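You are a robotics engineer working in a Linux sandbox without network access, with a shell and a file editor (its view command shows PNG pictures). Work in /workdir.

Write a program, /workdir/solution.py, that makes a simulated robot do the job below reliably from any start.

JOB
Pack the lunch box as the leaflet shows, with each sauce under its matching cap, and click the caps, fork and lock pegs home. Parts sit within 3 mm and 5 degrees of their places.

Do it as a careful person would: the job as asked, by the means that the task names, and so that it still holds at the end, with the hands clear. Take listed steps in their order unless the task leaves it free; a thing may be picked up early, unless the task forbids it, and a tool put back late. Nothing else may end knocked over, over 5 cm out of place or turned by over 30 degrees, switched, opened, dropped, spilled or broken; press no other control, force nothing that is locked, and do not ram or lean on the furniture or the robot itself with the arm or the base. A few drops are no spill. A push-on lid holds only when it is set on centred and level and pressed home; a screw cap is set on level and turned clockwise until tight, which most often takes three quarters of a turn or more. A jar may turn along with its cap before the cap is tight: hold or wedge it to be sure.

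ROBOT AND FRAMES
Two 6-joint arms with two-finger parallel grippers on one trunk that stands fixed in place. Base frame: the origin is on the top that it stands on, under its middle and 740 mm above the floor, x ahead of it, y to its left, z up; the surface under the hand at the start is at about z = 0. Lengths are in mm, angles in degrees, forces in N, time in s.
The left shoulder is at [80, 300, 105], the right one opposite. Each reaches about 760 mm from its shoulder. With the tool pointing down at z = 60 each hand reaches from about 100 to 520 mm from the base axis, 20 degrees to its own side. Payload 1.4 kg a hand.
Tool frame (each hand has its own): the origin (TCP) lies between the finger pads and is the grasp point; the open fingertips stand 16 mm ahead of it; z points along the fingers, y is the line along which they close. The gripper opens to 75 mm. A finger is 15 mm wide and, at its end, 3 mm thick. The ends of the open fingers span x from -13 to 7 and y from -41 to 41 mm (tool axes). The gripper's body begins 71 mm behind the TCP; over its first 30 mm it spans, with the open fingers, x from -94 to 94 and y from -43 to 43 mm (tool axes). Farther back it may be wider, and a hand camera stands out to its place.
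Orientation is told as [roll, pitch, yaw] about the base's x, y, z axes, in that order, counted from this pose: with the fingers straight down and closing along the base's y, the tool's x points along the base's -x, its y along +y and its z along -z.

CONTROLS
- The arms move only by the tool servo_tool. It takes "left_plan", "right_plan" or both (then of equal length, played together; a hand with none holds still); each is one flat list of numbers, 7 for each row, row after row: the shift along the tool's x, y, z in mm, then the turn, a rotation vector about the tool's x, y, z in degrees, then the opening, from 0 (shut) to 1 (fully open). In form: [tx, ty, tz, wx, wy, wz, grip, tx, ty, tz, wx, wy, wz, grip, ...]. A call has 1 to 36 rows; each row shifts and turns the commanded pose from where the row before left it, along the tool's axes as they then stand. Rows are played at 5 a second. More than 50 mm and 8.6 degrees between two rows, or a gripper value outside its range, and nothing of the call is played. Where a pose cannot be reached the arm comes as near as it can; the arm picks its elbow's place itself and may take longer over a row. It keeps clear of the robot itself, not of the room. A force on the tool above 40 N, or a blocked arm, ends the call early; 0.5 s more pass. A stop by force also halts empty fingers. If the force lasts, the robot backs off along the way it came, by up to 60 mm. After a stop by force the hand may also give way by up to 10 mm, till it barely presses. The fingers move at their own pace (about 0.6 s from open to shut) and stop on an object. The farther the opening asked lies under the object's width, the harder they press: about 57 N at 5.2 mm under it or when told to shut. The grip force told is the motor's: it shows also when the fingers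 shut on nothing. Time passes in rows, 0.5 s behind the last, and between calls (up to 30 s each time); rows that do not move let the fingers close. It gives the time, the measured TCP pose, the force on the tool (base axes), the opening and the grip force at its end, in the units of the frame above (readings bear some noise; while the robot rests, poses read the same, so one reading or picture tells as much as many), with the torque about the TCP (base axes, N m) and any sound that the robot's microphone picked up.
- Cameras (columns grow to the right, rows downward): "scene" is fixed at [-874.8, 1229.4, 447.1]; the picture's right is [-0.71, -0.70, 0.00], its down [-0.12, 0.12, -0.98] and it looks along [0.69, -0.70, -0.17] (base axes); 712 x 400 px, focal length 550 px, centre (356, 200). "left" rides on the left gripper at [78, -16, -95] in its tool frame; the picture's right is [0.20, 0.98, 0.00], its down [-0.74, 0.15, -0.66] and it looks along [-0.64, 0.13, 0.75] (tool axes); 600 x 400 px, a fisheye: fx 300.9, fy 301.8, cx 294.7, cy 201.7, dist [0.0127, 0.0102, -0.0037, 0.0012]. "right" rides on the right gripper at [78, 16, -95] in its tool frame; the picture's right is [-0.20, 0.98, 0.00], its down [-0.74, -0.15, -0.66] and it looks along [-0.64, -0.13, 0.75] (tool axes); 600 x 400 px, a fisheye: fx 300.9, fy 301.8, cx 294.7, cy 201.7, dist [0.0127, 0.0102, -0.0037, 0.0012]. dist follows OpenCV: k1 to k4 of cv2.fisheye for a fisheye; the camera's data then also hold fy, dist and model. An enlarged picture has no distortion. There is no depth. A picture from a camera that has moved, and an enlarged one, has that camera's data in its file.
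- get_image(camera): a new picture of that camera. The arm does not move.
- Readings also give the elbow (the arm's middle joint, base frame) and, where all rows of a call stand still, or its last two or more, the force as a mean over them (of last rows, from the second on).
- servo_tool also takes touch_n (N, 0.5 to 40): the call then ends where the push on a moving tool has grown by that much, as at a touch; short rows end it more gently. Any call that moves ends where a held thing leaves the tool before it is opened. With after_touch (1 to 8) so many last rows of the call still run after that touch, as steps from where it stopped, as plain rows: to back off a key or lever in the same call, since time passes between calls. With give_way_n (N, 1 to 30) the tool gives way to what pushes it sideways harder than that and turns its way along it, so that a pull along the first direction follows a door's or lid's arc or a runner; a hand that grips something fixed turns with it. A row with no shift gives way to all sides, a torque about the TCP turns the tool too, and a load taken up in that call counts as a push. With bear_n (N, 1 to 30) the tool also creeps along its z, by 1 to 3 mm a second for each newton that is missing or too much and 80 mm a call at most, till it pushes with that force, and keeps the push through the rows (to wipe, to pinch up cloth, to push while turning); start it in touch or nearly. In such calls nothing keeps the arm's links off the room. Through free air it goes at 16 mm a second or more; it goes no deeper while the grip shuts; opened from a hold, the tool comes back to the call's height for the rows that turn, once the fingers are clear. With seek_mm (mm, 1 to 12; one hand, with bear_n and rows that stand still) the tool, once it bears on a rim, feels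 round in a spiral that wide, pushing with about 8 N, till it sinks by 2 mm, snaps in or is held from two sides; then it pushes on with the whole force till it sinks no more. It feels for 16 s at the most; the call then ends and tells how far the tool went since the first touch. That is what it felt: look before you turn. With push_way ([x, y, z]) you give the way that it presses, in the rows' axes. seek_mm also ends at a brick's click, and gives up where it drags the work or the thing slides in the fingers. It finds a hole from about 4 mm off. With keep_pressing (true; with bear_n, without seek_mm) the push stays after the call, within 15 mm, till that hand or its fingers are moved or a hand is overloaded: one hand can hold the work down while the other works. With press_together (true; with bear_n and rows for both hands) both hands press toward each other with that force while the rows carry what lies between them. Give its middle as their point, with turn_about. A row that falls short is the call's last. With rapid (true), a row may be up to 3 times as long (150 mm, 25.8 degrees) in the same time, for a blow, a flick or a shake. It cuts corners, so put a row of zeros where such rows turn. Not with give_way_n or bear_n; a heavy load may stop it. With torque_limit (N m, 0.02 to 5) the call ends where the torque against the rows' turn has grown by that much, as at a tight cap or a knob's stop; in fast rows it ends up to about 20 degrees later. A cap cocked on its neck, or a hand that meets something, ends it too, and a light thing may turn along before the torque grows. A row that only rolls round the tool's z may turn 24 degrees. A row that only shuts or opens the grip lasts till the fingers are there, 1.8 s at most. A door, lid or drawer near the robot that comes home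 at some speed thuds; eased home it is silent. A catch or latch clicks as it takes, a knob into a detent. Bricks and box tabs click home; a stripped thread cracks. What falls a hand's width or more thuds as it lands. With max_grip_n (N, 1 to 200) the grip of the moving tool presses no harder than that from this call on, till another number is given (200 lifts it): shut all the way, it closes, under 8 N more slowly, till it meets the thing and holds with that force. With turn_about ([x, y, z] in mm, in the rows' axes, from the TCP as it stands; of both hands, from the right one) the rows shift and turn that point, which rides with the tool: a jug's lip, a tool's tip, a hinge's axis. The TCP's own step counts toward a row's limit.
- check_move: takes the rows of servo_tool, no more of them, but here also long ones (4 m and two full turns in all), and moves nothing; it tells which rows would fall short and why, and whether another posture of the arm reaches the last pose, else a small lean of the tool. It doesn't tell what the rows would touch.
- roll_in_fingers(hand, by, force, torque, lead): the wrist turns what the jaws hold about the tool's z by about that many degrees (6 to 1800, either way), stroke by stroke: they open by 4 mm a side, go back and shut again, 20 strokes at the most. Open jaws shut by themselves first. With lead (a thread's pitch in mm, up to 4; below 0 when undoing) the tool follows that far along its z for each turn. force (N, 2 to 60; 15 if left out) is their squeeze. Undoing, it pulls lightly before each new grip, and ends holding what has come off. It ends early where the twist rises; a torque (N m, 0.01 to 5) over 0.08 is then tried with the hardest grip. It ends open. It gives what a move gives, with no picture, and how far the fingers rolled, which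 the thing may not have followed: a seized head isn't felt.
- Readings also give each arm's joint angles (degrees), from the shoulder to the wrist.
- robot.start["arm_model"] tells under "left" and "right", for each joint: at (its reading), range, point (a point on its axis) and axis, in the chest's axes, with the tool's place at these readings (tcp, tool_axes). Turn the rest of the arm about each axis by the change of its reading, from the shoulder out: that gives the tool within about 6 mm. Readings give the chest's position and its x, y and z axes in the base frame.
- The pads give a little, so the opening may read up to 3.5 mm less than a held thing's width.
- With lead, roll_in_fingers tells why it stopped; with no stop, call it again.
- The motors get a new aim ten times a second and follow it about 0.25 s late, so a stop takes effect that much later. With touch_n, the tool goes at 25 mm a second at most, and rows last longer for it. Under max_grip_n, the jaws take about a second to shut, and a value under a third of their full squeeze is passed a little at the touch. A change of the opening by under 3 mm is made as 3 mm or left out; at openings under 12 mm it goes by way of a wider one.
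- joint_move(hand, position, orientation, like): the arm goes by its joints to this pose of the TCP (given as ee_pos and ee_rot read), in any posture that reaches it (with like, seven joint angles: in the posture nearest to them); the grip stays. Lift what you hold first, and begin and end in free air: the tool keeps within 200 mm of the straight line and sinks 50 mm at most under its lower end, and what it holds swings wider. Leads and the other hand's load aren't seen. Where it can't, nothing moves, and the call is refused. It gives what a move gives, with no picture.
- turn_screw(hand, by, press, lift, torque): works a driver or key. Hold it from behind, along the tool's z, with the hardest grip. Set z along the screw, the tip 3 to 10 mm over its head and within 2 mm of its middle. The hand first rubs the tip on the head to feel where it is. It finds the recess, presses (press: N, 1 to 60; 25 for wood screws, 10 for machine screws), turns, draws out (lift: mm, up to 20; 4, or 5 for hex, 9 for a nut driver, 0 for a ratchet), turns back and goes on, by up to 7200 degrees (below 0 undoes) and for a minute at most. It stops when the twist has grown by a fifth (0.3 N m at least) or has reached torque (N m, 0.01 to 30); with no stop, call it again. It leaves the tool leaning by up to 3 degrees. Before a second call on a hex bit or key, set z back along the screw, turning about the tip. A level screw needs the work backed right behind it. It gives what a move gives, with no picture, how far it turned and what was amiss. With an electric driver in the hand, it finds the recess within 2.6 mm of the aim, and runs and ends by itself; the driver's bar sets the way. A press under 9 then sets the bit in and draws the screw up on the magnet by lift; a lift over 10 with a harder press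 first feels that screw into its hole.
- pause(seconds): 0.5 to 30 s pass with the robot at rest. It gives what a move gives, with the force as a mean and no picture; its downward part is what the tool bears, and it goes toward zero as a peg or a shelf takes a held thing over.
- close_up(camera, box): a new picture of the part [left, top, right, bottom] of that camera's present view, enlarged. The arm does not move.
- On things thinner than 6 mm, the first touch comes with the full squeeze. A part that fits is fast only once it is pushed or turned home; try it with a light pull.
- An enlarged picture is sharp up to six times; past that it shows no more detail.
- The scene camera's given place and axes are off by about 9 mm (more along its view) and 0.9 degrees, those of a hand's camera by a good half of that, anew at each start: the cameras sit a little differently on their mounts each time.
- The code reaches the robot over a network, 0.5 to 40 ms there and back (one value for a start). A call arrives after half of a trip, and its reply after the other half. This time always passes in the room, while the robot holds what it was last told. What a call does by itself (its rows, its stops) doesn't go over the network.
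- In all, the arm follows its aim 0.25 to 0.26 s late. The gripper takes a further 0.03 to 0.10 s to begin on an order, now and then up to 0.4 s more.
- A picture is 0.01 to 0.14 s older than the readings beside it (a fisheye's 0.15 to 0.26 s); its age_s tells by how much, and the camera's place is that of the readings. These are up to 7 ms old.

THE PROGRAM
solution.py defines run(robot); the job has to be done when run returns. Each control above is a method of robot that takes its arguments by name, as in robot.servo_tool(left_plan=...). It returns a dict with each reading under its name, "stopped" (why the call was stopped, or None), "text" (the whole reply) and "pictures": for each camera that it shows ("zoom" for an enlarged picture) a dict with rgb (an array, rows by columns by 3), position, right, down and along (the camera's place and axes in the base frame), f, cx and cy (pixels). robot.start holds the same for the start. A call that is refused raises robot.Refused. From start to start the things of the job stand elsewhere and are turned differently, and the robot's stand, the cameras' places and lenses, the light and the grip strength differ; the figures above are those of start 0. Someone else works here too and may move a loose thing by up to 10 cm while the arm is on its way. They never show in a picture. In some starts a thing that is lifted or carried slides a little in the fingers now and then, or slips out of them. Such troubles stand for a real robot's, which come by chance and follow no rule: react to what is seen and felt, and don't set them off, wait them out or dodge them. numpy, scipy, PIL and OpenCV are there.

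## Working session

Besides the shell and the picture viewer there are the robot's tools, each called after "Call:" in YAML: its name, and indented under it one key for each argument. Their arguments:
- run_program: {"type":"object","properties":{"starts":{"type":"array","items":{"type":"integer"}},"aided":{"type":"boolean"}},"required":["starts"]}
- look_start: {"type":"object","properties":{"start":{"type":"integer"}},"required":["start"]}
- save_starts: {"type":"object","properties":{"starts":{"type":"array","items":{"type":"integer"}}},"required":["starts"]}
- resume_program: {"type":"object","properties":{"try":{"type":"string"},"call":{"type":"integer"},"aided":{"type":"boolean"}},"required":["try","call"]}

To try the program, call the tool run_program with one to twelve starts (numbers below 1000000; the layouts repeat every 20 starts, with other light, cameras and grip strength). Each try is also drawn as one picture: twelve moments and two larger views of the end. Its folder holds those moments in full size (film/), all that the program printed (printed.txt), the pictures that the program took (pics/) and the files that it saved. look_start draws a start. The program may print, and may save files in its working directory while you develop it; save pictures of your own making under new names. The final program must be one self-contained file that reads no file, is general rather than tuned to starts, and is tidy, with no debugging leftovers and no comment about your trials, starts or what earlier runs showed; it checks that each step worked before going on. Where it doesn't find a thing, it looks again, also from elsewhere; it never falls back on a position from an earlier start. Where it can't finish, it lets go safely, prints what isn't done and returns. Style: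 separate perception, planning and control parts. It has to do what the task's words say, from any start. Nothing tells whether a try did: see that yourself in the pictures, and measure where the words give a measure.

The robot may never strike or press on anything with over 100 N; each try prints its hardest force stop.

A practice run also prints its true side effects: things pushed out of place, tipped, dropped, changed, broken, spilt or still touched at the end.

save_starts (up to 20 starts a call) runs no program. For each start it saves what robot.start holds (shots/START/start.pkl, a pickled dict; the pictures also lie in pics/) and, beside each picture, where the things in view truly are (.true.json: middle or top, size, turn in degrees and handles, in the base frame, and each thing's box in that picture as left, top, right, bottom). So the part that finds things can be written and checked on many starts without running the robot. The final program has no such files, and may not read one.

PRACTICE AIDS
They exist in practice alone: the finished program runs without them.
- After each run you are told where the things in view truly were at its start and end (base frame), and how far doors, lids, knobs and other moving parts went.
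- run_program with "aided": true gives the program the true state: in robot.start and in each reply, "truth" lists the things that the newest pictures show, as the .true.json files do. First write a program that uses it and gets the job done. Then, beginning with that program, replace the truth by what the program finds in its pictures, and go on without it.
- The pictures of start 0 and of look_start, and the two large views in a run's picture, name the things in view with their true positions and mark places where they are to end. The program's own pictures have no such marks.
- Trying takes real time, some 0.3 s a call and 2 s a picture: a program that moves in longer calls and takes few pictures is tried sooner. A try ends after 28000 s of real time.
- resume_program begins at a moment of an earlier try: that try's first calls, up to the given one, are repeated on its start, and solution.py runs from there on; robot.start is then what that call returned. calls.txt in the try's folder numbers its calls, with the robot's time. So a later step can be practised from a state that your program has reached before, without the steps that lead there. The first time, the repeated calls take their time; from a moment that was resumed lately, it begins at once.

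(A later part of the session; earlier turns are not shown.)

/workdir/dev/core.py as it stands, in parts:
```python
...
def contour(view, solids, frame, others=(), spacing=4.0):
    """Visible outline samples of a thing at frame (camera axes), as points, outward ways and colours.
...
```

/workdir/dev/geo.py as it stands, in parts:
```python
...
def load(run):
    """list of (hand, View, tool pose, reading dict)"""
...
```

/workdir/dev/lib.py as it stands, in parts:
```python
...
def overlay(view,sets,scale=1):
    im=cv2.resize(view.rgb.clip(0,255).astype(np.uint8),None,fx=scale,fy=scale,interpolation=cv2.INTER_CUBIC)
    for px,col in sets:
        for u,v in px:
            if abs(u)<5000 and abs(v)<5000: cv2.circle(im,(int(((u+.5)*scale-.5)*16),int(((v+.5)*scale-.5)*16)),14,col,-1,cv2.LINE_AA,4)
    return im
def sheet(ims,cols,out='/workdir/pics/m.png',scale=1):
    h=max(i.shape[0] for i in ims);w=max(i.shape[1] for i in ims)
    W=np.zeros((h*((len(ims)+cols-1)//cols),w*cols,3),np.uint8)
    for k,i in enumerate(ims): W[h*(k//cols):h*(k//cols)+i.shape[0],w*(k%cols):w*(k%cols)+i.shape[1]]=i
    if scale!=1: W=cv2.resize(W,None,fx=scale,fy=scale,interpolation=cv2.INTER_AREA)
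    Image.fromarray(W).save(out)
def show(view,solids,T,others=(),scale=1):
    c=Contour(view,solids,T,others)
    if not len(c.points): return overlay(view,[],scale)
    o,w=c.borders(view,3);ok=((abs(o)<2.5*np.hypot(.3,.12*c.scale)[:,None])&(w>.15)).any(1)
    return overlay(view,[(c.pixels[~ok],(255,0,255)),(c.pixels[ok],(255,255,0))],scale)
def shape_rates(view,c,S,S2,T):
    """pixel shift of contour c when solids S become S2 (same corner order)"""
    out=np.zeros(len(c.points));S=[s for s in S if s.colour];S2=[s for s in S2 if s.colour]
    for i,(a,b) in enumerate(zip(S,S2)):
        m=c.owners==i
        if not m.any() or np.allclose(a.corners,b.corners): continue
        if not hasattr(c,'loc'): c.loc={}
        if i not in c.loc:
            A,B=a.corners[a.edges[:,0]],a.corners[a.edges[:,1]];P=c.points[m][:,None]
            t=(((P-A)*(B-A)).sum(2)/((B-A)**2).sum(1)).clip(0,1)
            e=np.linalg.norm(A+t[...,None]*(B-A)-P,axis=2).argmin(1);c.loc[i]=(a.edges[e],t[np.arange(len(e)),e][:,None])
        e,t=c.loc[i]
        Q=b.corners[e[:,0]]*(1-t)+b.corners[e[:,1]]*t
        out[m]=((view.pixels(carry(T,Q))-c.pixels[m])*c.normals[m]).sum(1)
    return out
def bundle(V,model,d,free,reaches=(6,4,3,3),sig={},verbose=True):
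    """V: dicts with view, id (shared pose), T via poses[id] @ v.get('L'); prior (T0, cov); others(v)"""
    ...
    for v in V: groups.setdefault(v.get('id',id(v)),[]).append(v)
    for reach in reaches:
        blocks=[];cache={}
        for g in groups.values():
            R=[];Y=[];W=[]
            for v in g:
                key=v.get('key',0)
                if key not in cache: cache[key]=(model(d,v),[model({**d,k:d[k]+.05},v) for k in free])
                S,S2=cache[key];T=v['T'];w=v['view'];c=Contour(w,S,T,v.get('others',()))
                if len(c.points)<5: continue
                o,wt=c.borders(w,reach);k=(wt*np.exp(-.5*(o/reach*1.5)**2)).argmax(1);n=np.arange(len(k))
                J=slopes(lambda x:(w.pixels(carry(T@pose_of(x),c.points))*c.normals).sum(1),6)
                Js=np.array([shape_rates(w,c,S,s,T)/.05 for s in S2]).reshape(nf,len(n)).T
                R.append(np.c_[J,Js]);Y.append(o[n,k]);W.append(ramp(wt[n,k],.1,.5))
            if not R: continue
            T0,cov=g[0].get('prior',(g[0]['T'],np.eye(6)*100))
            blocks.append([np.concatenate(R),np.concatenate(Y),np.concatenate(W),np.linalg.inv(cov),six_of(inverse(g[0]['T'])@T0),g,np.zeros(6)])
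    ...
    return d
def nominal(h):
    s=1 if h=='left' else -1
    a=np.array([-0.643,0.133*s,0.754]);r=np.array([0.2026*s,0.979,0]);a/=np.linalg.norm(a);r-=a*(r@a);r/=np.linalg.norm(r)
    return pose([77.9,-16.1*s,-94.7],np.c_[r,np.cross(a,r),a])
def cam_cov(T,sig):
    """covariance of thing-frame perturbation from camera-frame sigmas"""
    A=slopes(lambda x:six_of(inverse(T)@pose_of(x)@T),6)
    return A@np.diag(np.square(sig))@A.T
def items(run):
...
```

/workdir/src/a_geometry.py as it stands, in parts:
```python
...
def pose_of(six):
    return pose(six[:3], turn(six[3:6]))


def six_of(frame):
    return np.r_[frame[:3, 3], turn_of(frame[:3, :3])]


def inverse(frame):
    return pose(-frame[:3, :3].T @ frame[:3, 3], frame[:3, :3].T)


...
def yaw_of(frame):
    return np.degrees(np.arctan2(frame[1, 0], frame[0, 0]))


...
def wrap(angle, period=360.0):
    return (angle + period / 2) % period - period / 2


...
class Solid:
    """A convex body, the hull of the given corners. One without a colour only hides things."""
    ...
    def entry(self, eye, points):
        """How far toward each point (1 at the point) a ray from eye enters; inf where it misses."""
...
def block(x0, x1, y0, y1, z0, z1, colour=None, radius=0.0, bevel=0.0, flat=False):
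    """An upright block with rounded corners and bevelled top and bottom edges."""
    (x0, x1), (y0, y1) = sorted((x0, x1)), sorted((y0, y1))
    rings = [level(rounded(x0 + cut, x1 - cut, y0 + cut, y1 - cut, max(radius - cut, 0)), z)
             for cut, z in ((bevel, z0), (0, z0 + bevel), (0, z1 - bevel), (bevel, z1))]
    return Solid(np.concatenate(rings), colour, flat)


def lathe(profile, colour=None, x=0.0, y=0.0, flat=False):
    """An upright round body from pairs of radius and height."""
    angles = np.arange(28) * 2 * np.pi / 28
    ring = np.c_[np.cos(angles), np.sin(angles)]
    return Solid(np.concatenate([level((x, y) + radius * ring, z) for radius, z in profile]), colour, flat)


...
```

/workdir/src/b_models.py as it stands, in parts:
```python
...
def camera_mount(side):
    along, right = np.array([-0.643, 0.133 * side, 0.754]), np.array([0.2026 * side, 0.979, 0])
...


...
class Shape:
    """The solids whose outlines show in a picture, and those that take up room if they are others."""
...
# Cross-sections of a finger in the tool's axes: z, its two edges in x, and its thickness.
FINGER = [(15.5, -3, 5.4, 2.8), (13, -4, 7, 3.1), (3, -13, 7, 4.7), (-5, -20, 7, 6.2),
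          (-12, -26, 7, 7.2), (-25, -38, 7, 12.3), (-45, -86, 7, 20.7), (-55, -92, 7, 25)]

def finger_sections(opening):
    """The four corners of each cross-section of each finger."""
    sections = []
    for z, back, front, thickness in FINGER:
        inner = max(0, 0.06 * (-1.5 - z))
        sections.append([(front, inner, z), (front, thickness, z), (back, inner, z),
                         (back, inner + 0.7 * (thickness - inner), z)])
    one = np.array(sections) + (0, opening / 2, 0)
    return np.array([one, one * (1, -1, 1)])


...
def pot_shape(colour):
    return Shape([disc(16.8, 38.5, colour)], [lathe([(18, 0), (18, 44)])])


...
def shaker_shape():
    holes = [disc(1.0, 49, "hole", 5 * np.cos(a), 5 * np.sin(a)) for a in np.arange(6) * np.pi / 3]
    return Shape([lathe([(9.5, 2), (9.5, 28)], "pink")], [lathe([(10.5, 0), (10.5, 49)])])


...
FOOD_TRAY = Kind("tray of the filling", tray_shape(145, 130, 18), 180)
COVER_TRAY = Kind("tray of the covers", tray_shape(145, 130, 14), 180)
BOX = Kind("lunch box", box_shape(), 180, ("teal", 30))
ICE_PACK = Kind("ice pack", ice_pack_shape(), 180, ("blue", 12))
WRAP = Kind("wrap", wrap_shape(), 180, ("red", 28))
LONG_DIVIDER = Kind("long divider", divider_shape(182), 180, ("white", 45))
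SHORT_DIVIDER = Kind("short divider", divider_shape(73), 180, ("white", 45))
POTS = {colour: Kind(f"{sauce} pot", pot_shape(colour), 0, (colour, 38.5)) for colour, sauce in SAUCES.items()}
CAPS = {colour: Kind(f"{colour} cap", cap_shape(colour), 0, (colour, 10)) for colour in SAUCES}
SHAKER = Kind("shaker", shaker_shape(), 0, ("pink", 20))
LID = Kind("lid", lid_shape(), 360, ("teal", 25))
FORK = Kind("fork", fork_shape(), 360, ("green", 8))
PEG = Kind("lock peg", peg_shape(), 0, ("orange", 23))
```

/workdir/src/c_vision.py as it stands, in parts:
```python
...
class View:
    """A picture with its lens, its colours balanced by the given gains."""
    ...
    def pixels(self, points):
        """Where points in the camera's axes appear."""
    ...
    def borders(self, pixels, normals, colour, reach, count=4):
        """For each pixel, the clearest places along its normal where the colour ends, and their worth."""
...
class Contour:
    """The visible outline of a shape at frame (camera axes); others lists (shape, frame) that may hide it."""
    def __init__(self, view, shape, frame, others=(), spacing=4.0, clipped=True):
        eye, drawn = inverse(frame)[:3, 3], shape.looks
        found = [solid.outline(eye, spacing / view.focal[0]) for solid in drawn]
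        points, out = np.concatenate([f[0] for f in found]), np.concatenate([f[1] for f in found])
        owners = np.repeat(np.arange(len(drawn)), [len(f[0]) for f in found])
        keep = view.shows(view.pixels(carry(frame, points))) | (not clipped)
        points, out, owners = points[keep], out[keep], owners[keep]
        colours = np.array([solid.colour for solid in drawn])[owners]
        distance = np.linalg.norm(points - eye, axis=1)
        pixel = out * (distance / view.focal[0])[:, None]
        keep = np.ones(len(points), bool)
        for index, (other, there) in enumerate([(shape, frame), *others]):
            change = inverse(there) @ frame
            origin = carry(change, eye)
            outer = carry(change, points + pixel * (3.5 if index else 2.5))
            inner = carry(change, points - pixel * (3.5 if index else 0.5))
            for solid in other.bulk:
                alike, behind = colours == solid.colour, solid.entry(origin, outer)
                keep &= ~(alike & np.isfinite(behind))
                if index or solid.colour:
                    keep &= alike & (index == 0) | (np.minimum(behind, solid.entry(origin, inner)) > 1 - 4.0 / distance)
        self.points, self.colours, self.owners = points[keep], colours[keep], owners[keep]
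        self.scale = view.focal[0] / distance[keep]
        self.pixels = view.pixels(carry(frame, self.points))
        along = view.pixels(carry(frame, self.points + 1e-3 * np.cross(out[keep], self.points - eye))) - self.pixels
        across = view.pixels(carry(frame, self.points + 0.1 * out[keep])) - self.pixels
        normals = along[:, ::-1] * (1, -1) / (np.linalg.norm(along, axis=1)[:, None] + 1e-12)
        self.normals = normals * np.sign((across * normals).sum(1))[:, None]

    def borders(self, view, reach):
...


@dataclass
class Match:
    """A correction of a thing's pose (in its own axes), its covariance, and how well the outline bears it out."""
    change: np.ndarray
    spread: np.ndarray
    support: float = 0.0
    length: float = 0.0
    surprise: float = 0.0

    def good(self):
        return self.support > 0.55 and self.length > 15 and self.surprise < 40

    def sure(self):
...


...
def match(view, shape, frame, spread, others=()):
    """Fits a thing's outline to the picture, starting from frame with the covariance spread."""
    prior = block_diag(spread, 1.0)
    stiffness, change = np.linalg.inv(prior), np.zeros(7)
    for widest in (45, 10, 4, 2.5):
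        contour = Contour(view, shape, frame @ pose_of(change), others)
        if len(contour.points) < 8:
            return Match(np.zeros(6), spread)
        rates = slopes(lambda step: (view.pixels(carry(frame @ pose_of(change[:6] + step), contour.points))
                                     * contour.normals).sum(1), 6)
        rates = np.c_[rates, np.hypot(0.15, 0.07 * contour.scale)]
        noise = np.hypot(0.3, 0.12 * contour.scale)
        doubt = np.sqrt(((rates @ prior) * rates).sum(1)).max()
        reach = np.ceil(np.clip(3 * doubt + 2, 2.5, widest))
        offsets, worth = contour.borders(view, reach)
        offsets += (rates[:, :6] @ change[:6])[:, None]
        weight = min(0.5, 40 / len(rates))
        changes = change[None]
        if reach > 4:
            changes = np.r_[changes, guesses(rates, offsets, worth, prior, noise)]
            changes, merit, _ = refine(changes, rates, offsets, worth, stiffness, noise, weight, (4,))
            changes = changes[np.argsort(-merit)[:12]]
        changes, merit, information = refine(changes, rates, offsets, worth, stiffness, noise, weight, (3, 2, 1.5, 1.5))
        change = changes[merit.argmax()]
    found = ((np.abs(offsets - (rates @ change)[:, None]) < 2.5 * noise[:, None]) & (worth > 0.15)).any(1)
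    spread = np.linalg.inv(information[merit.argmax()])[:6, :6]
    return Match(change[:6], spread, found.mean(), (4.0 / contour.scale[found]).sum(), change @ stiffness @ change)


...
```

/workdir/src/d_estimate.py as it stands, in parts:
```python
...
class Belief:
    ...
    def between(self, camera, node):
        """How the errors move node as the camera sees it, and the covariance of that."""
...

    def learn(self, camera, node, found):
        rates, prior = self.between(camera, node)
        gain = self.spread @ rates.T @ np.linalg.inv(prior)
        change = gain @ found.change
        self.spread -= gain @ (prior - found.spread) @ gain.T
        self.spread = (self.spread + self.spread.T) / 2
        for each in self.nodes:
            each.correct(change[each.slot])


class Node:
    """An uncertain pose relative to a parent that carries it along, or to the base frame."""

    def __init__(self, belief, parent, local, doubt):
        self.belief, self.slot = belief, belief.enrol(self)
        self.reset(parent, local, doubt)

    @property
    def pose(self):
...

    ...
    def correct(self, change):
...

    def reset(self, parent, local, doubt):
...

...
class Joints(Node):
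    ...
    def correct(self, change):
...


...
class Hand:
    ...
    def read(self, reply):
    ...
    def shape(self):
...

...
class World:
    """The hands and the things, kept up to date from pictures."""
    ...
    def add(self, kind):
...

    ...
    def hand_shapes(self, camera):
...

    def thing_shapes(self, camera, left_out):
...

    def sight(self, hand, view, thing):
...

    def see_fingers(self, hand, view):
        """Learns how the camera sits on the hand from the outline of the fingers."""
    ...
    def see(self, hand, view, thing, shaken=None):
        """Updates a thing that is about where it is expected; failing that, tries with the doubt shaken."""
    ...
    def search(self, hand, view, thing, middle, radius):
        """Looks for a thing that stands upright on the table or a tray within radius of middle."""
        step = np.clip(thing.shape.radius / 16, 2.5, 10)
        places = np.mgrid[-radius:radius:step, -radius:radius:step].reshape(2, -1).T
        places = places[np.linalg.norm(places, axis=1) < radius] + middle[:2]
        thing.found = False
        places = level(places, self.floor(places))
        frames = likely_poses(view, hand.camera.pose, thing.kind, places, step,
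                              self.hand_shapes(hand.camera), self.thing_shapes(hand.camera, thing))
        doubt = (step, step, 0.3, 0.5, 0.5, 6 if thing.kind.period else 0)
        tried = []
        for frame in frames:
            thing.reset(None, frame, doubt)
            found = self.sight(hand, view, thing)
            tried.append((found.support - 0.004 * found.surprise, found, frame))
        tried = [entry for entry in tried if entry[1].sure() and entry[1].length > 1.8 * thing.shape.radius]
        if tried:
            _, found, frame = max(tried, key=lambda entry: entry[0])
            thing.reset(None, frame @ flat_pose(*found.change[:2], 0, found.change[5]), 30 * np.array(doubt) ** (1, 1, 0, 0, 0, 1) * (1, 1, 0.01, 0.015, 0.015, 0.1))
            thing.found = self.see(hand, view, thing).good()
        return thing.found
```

View /workdir/pics/m.png

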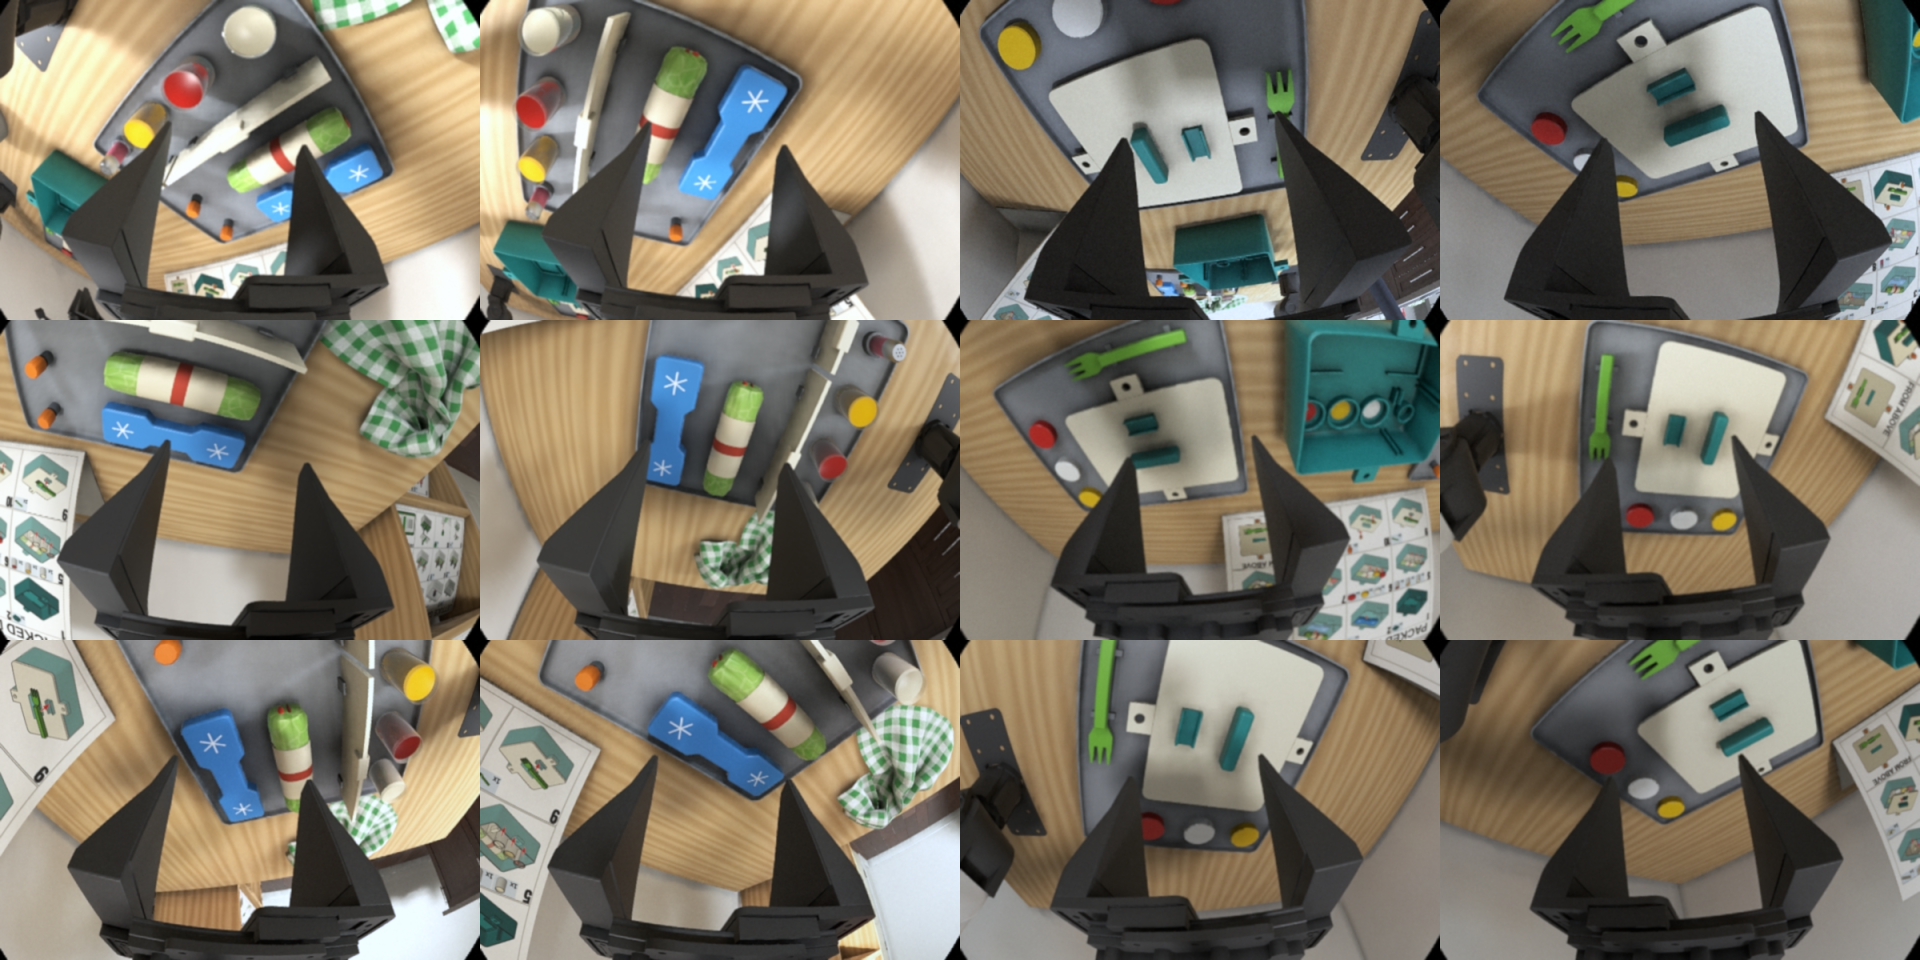

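```bash
cd /workdir/dev && python3 - <<'E'
s=open('lib.py').read()
s=s.replace("S,S2=cache[key];T=v['T'];w=v['view'];c=Contour(w,S,T,v.get('others',()))","S,S2=cache[key];T=v['T'];w=v['view'];c=Contour(w,S,T,v.get('others',()))")
s=s.replace("S=[s for s in S if s.colour];S2=[s for s in S2 if s.colour]","S=S.looks;S2=S2.looks")
s=s[:s.index("def nominal(h):")]+"def nominal(h): return camera_mount(SIDES[h])\n"+s[s.index("def cam_cov"):]
open('lib.py','w').write(s)
E
cat > g6.py <<'E'
from lib import *
LV=[f[0] for f in FINGER]
d=dict(p=7,p0=5.4,s=0.06,iz=-1.5)
for k,(z,xm,p,t) in enumerate(FINGER): d[f'm{k}']=xm;d[f't{k}']=t
def finger(d,half,sg):
    def ring(k):
        z=d.get(f'z{k}',LV[k]);p=d.get(f'p{k}',d['p']);i=max(0,d['s']*(d['iz']-z))
        return [(p,sg*(half+i),z),(p,sg*(half+d[f't{k}']),z),(d[f'm{k}'],sg*(half+i),z),(d[f'm{k}'],sg*(half+i+.7*(d[f't{k}']-i)),z)]
    return [Solid(ring(k)+ring(k+1),'dark') for k in range(len(LV)-1)]
top=[block(-130,8,-90,90,-120,-50)]
def model(d,v):
    f=finger(d,v['key'],1)+finger(d,v['key'],-1);return Shape(f,f+top)
if __name__=='__main__':
    V=[]
    for s in range(20):
        st=pickle.load(open(f'../shots/{s}/start.pkl','rb'))
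        for h in('left','right'): V.append(dict(view=View(st['pictures'][h]),key=37.5,hand=h,id=f'{s}{h}'))
    for s in(4,13,16):
        for v in [v for v in items(f'011_start{s}')[0] if v['tag']=='finger']:
            V.append(dict(view=View(v['pic']),key=round(v['rd'][v['hand']+'_width']/2,1),hand=v['hand'],id=f"{s}{v['hand']}"))
    print([v['key'] for v in V[40:50]])
    first={}
    for v in V:
        T=inverse(nominal(v['hand']));cov=cam_cov(T,[3,3,6,.3,.3,.3]);v['prior']=(T,cov/4)
        if v['id'] not in first:
            m=match(v['view'],model(d,v),T,cov);first[v['id']]=T@pose_of(m.change);print(round(m.support,2),end=' ')
        v['T']=first[v['id']]
    n=range(len(LV))
    free=[f'{c}{k}' for c in 'mt' for k in n if c+str(k) not in('m6','m7')]+['s','iz','p0','z0']
    d['z0']=15.5
    sig={k:1.5 for k in free};sig['s']=.02;sig['iz']=4;sig['p0']=.5;sig['p']=.3;sig['z0']=.5
    for it in range(3):
        d=bundle(V,model,d,free,reaches=(5,3,3),sig=sig,verbose=it==2)
        E=np.array([six_of(inverse(v['T'])@v['prior'][0]) for v in V[:40]]);print('tool axes',E[0::2].mean(0).round(2),E[1::2].mean(0).round(2),E.std(0).round(2))
    sheet([show(v['view'],model(d,v),v['T'],(),2)[300:700,300:900] for v in V[40:43]+V[-5:-2]],3)
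E
python3 g6.py
```

```text
[37.5, 22.5, 9.4, 0.0, 37.5, 37.5, 22.5, 9.4, 0.0, 37.5]
0.53 0.53 0.51 0.54 0.52 0.49 0.54 0.55 0.54 0.56 0.53 0.54 0.54 0.53 0.54 0.54 0.52 0.5 0.57 0.55 0.52 0.5 0.54 0.52 0.53 0.56 0.53 0.53 0.55 0.55 0.55 0.53 0.54 0.52 0.54 0.48 0.54 0.54 0.56 0.56 tool axes [-0.23  1.19 -2.39 -0.13 -0.01  0.06] [-0.    0.2  -2.55  0.06 -0.05 -0.04] [4.82 3.1  5.28 0.22 0.16 0.15]
tool axes [-0.27  1.19 -2.32 -0.12 -0.02  0.05] [-0.04  0.2  -2.49  0.05 -0.06 -0.04] [4.82 3.1  5.29 0.22 0.17 0.15]
n 15290 med 0.24 p90 1.53 m0=-0.93(1.50) m1=-3.46(0.13) m2=-12.92(0.10) m3=-19.90(0.11) m4=-26.27(0.09) m5=-38.04(0.10) t0=2.53(1.50) t1=2.89(0.04) t2=4.67(0.03) t3=6.17(0.03) t4=7.09(0.03) t5=12.17(0.02) t6=20.57(0.03) t7=24.67(0.03) s=0.07(0.00) iz=-2.12(0.24) p0=6.14(0.50) z0=12.45(0.49)
tool axes [-0.27  1.19 -2.3  -0.12 -0.03  0.05] [-0.04  0.2  -2.47  0.05 -0.07 -0.04] [4.82 3.11 5.3  0.22 0.17 0.15]
```

View /workdir/pics/m.png

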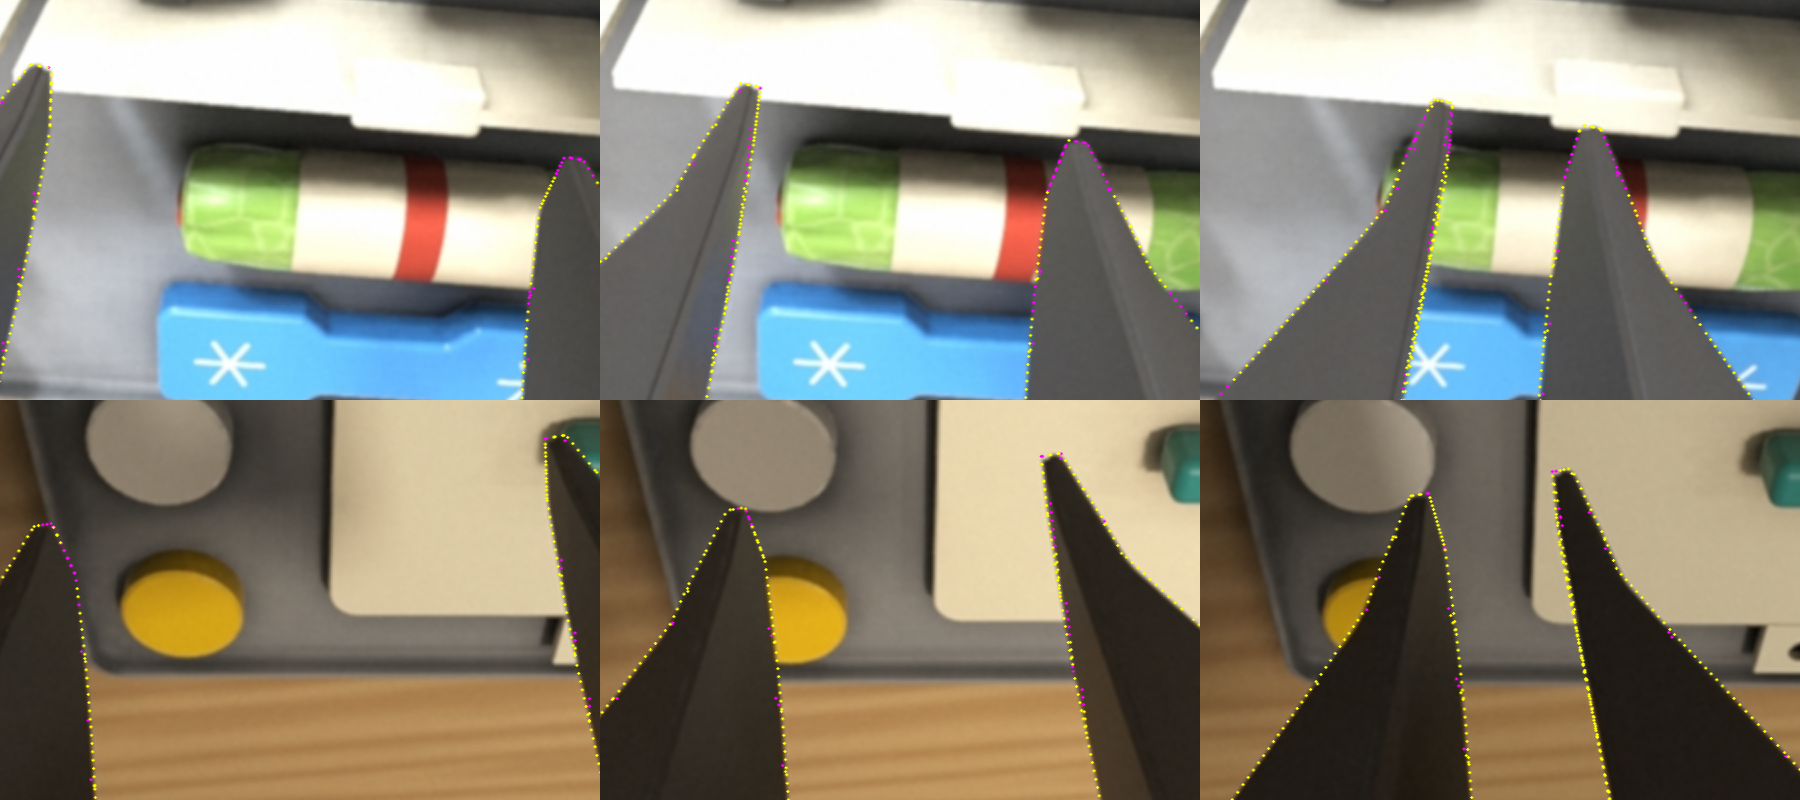

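```bash
cd /workdir && python3 - <<'E'
p='/workdir/src/c_vision.py';s=open(p).read()
s=s.replace('if index or solid.colour:','if index or solid.colour != "clear":')
a=s.index('@dataclass\nclass Match');b=s.index('    def good(self)')
s=s[:a]+'''@dataclass
class Match:
    """A correction of a thing's pose (in its own axes), and how well the outline bears it out."""
    change: np.ndarray
    prior: np.ndarray  # the covariance of the pose before
    spread: np.ndarray  # and after
    support: float = 0.0  # the share of the visible outline that was found
    length: float = 0.0  # its length
    surprise: float = 0.0  # the correction's square, measured by the prior

'''+s[b:]
s=s.replace("return Match(np.zeros(6), spread)","return Match(np.zeros(6), spread, spread)")
s=s.replace('''    spread = np.linalg.inv(information[merit.argmax()])[:6, :6]
    return Match(change[:6], spread, found.mean(), (4.0 / contour.scale[found]).sum(), change @ stiffness @ change)''','''    return Match(change[:6], spread, np.linalg.inv(information[merit.argmax()])[:6, :6],
                 found.mean(), (4.0 / contour.scale[found]).sum(), change @ stiffness @ change)''')
open(p,'w').write(s)
p='/workdir/src/b_models.py';s=open(p).read()
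s=s.replace('[lathe([(18, 0), (18, 44)])]','[lathe([(18, 0), (18, 44)], "clear")]').replace('[lathe([(10.5, 0), (10.5, 49)])]','[lathe([(10.5, 0), (10.5, 49)], "clear")]')
s=s.replace("(13, -4, 7, 3.1)","(13, -3.7, 7, 3)").replace("(15.5, -3, 5.4, 2.8)","(15.5, -2.5, 5.2, 2.7)").replace("(-12, -26, 7, 7.2)","(-12, -26.2, 7, 7.1)").replace("(-25, -38, 7, 12.3), (-45, -86, 7, 20.7), (-55, -92, 7, 25)","(-25, -38, 7, 12.2), (-45, -86, 7, 20.6), (-55, -92, 7, 24.7)").replace("0.06 * (-1.5 - z)","0.066 * (-2 - z)")
open(p,'w').write(s)
p='/workdir/src/d_estimate.py';s=open(p).read()
a=s.index('    def learn(self');b=s.index('class Node:')
s=s[:a]+'''    def learn(self, camera, node, found):
        """Takes in a match of node, whatever prior it was made with."""
        inv = np.linalg.inv
        rates, prior = self.between(camera, node)
        after = inv(inv(found.spread) - inv(found.prior) + inv(prior))
        gain = self.spread @ rates.T @ inv(prior)
        change = after @ inv(found.spread) @ found.change
        goal = inverse(camera.pose) @ node.pose @ pose_of(rates @ gain @ change)
        for _ in range(3):
            for each in self.nodes:
                each.correct(gain[each.slot] @ change)
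            change = six_of(inverse(node.pose) @ camera.pose @ goal)
        self.spread -= gain @ (prior - after) @ gain.T
        self.spread = (self.spread + self.spread.T) / 2


'''+s[b:]
a=s.index('        doubt = (step, step, 0.3')
s=s[:a]+'''        tilt, turns = 12 / thing.shape.radius, bool(thing.kind.period)
        tried = []
        for frame in frames:
            thing.reset(None, frame, (step, step, 0.2, tilt, tilt, 6 * turns))
            found = self.sight(hand, view, thing)
            if found.sure() and found.length > 2 * thing.shape.radius:
                tried.append((found, frame))
        if tried:
            found, frame = max(tried, key=lambda entry: entry[0].support - 0.004 * entry[0].surprise)
            thing.reset(None, frame, (200, 200, 0.2, tilt, tilt, 60 * turns))
            self.belief.learn(hand.camera, thing, found)
            thing.found = True
        return thing.found
'''
open(p,'w').write(s)
E
cd dev; cat > s2.py <<'E'
from lib import *
NAMES={'lunch box':BOX,'ice pack':ICE_PACK,'rolled lettuce wrap':WRAP,'long divider':LONG_DIVIDER,'short divider':SHORT_DIVIDER,'ketchup pot':POTS['red'],'mustard pot':POTS['yellow'],'mayo pot':POTS['white'],'mini shaker':SHAKER,'lunch box lid':LID,'red pot cap':CAPS['red'],'yellow pot cap':CAPS['yellow'],'white pot cap':CAPS['white'],'lunch fork':FORK,'lock peg':PEG}
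K={'left':[FOOD_TRAY,ICE_PACK,WRAP,LONG_DIVIDER,SHORT_DIVIDER,*POTS.values(),SHAKER,PEG,PEG],'right':[COVER_TRAY,LID,FORK,*CAPS.values()]}
def drawall(w,hand,view,things,scale=1):
    sets=[]
    for t in things:
        if not t.found: continue
        c=Contour(view,t.shape,inverse(hand.camera.pose)@t.pose,w.hand_shapes(hand.camera)+w.thing_shapes(hand.camera,t))
        if not len(c.points): continue
        o,wt=c.borders(view,3);ok=((abs(o)<2.5*np.hypot(.3,.12*c.scale)[:,None])&(wt>.15)).any(1)
        sets+=[(c.pixels[~ok],(255,0,255)),(c.pixels[ok],(255,255,0))]
    return overlay(view,sets,scale)
if __name__=='__main__':
  ims=[]
  for s in map(int,sys.argv[1:]):
    L=pickle.load(open(f'../runs/011_start{s}/log.pkl','rb'));w=World(L[0][2]);T={h:[w.add(k) for k in K[h]] for h in K}
    tr=L[0][2]['truth'];n={'left':0,'right':0}
    for name,k,r in L:
        if name=='servo_tool':
            for h in w.hands.values(): h.read(r)
        if k.get('tag') in('finger','tray'):
            h=w.hands[k['camera']];view=View(list(r['pictures'].values())[0],h.gains)
            if k['tag']=='finger': w.see_fingers(h,view);continue
            out=[];t0=time.time()
            for t in T[h.name]:
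                if t.found: m=w.see(h,view,t);out.append(f'{m.support:.2f}')
                else: out.append('NEW' if w.search(h,view,t,np.array([320,300*h.side]),220) else '-')
            print(s,h.name,' '.join(out),round(time.time()-t0,1));n[h.name]+=1
            if n[h.name] in(1,4): ims.append(drawall(w,h,view,T[h.name]))
    for t in w.things:
        if t.found:
            e=[(t.pose[:2,3]-x['centre'][:2],wrap(yaw_of(t.pose)-x['yaw'],t.kind.period or 1e-3)) for x in tr if NAMES.get(x['name']) is t.kind]
            if e: e=min(e,key=lambda a:np.linalg.norm(a[0]));print(t.name,e[0].round(0),round(e[1]),end='; ')
    print()
  sheet(ims,4,scale=.8)
E
python3 s2.py 4 13 16
```

```text
4 left NEW - - NEW - NEW NEW - NEW NEW - 12.0
4 left 0.83 NEW - 0.86 - 0.79 1.00 NEW 0.33 0.00 - 7.9
4 left 0.85 0.84 - 0.80 - 0.26 0.00 0.15 0.00 0.46 NEW 6.4
4 left 0.70 0.49 - 0.69 - 0.15 1.00 0.15 0.00 0.24 0.95 6.3
4 left 0.83 0.70 - 0.78 - 0.89 1.00 0.92 0.00 0.00 0.00 6.2
4 left 0.80 0.48 - 0.70 - 0.79 0.96 0.74 0.00 0.00 0.00 5.7
4 right NEW NEW NEW - NEW NEW 5.7
4 right 0.99 0.84 0.90 NEW 1.00 0.62 0.3
4 right 0.94 0.91 0.23 1.00 0.93 0.50 0.2
4 right 0.71 0.81 0.85 0.92 0.94 0.68 0.2
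4 right 0.84 0.91 0.60 0.97 0.95 0.64 0.2
4 right 0.90 0.83 0.84 0.92 0.93 0.67 0.2
ice pack [  6. -48.] -5; long divider [  7. -37.] -4; ketchup pot [  6. -31.] 0; mustard pot [  1. -33.] 0; mayo pot [ 11. -29.] 0; shaker [ -2. -25.] 0; lock peg [  2. -44.] 0; lock peg [  0. -44.] 0; lid [30.  6.] -3; fork [28. 11.] -3; red cap [22.  7.] 0; yellow cap [24. -0.] 0; white cap [22.  3.] 0; 
13 left NEW - - - - - - - - NEW NEW 8.7
13 left 0.79 NEW - - NEW NEW NEW - - 0.00 0.00 8.6
13 left 0.87 0.97 - NEW 0.00 0.00 0.00 NEW - 1.00 1.00 2.2
13 left 0.94 0.94 - 0.75 0.31 0.14 0.25 0.00 NEW 0.00 1.00 1.0
13 left 0.86 0.58 - 0.83 0.24 0.00 0.00 0.00 0.00 1.00 0.95 0.6
13 left 0.82 0.82 - 0.93 0.00 0.62 0.00 0.88 0.00 0.15 0.22 0.7
13 right NEW NEW - NEW NEW NEW 6.1
13 right 0.90 0.90 NEW 0.92 0.78 0.76 4.3
13 right 0.90 0.77 0.78 0.90 0.93 0.81 0.2
13 right 0.80 0.77 0.19 0.89 1.00 0.76 0.2
13 right 0.87 0.83 0.65 0.00 0.00 0.00 0.1
13 right 0.93 0.84 0.43 0.00 0.00 0.00 0.1
ice pack [-12.  -6.] -1; long divider [-12.  -2.] -1; short divider [-19.   1.] 0; ketchup pot [-18.  -3.] 0; mustard pot [-20.  -5.] 0; mayo pot [-13.  -3.] 0; shaker [  1. 123.] 0; lock peg [-12. -16.] 0; lock peg [-14. -14.] 0; lid [12.  2.] 2; fork [12. -6.] 3; red cap [18. -0.] 0; yellow cap [18.  5.] 0; white cap [18.  2.] 0; 
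16 left - NEW - - - NEW NEW NEW - NEW - 9.7
16 left NEW 0.94 NEW NEW - 0.00 0.00 0.81 - 0.96 - 7.0
16 left 0.89 0.99 0.66 0.77 - 0.89 1.00 0.00 NEW 0.00 NEW 4.9
16 left 0.56 0.89 0.75 0.85 - 0.91 1.00 0.72 0.00 0.00 0.00 4.5
16 left 0.55 0.89 0.83 0.89 NEW 0.00 0.00 0.78 0.00 0.94 0.95 4.7
16 left 0.75 0.85 0.80 0.28 0.46 0.88 1.00 0.00 0.00 0.00 0.00 0.2
16 right NEW NEW - NEW NEW - 6.0
16 right 0.95 0.82 NEW 0.94 0.81 - 3.8
16 right 0.99 0.89 0.77 0.94 0.94 - 0.4
16 right 1.00 0.90 0.72 0.00 0.90 - 0.4
16 right 0.98 0.89 0.77 0.00 0.91 NEW 0.4
16 right 0.89 0.87 0.51 0.00 0.00 0.00 0.1
ice pack [15.  9.] 1; wrap [13.  7.] 1; long divider [15.  6.] 1; short divider [16.  8.] 1; ketchup pot [14.  7.] 0; mustard pot [15.  6.] 0; mayo pot [14.  8.] 0; shaker [18. 22.] 0; lock peg [18.  8.] 0; lock peg [16.  8.] 0; lid [31.  6.] 0; fork [31.  7.] -1; red cap [29.  5.] 0; yellow cap [29.  5.] 0; white cap [30.  5.] 0; 
```

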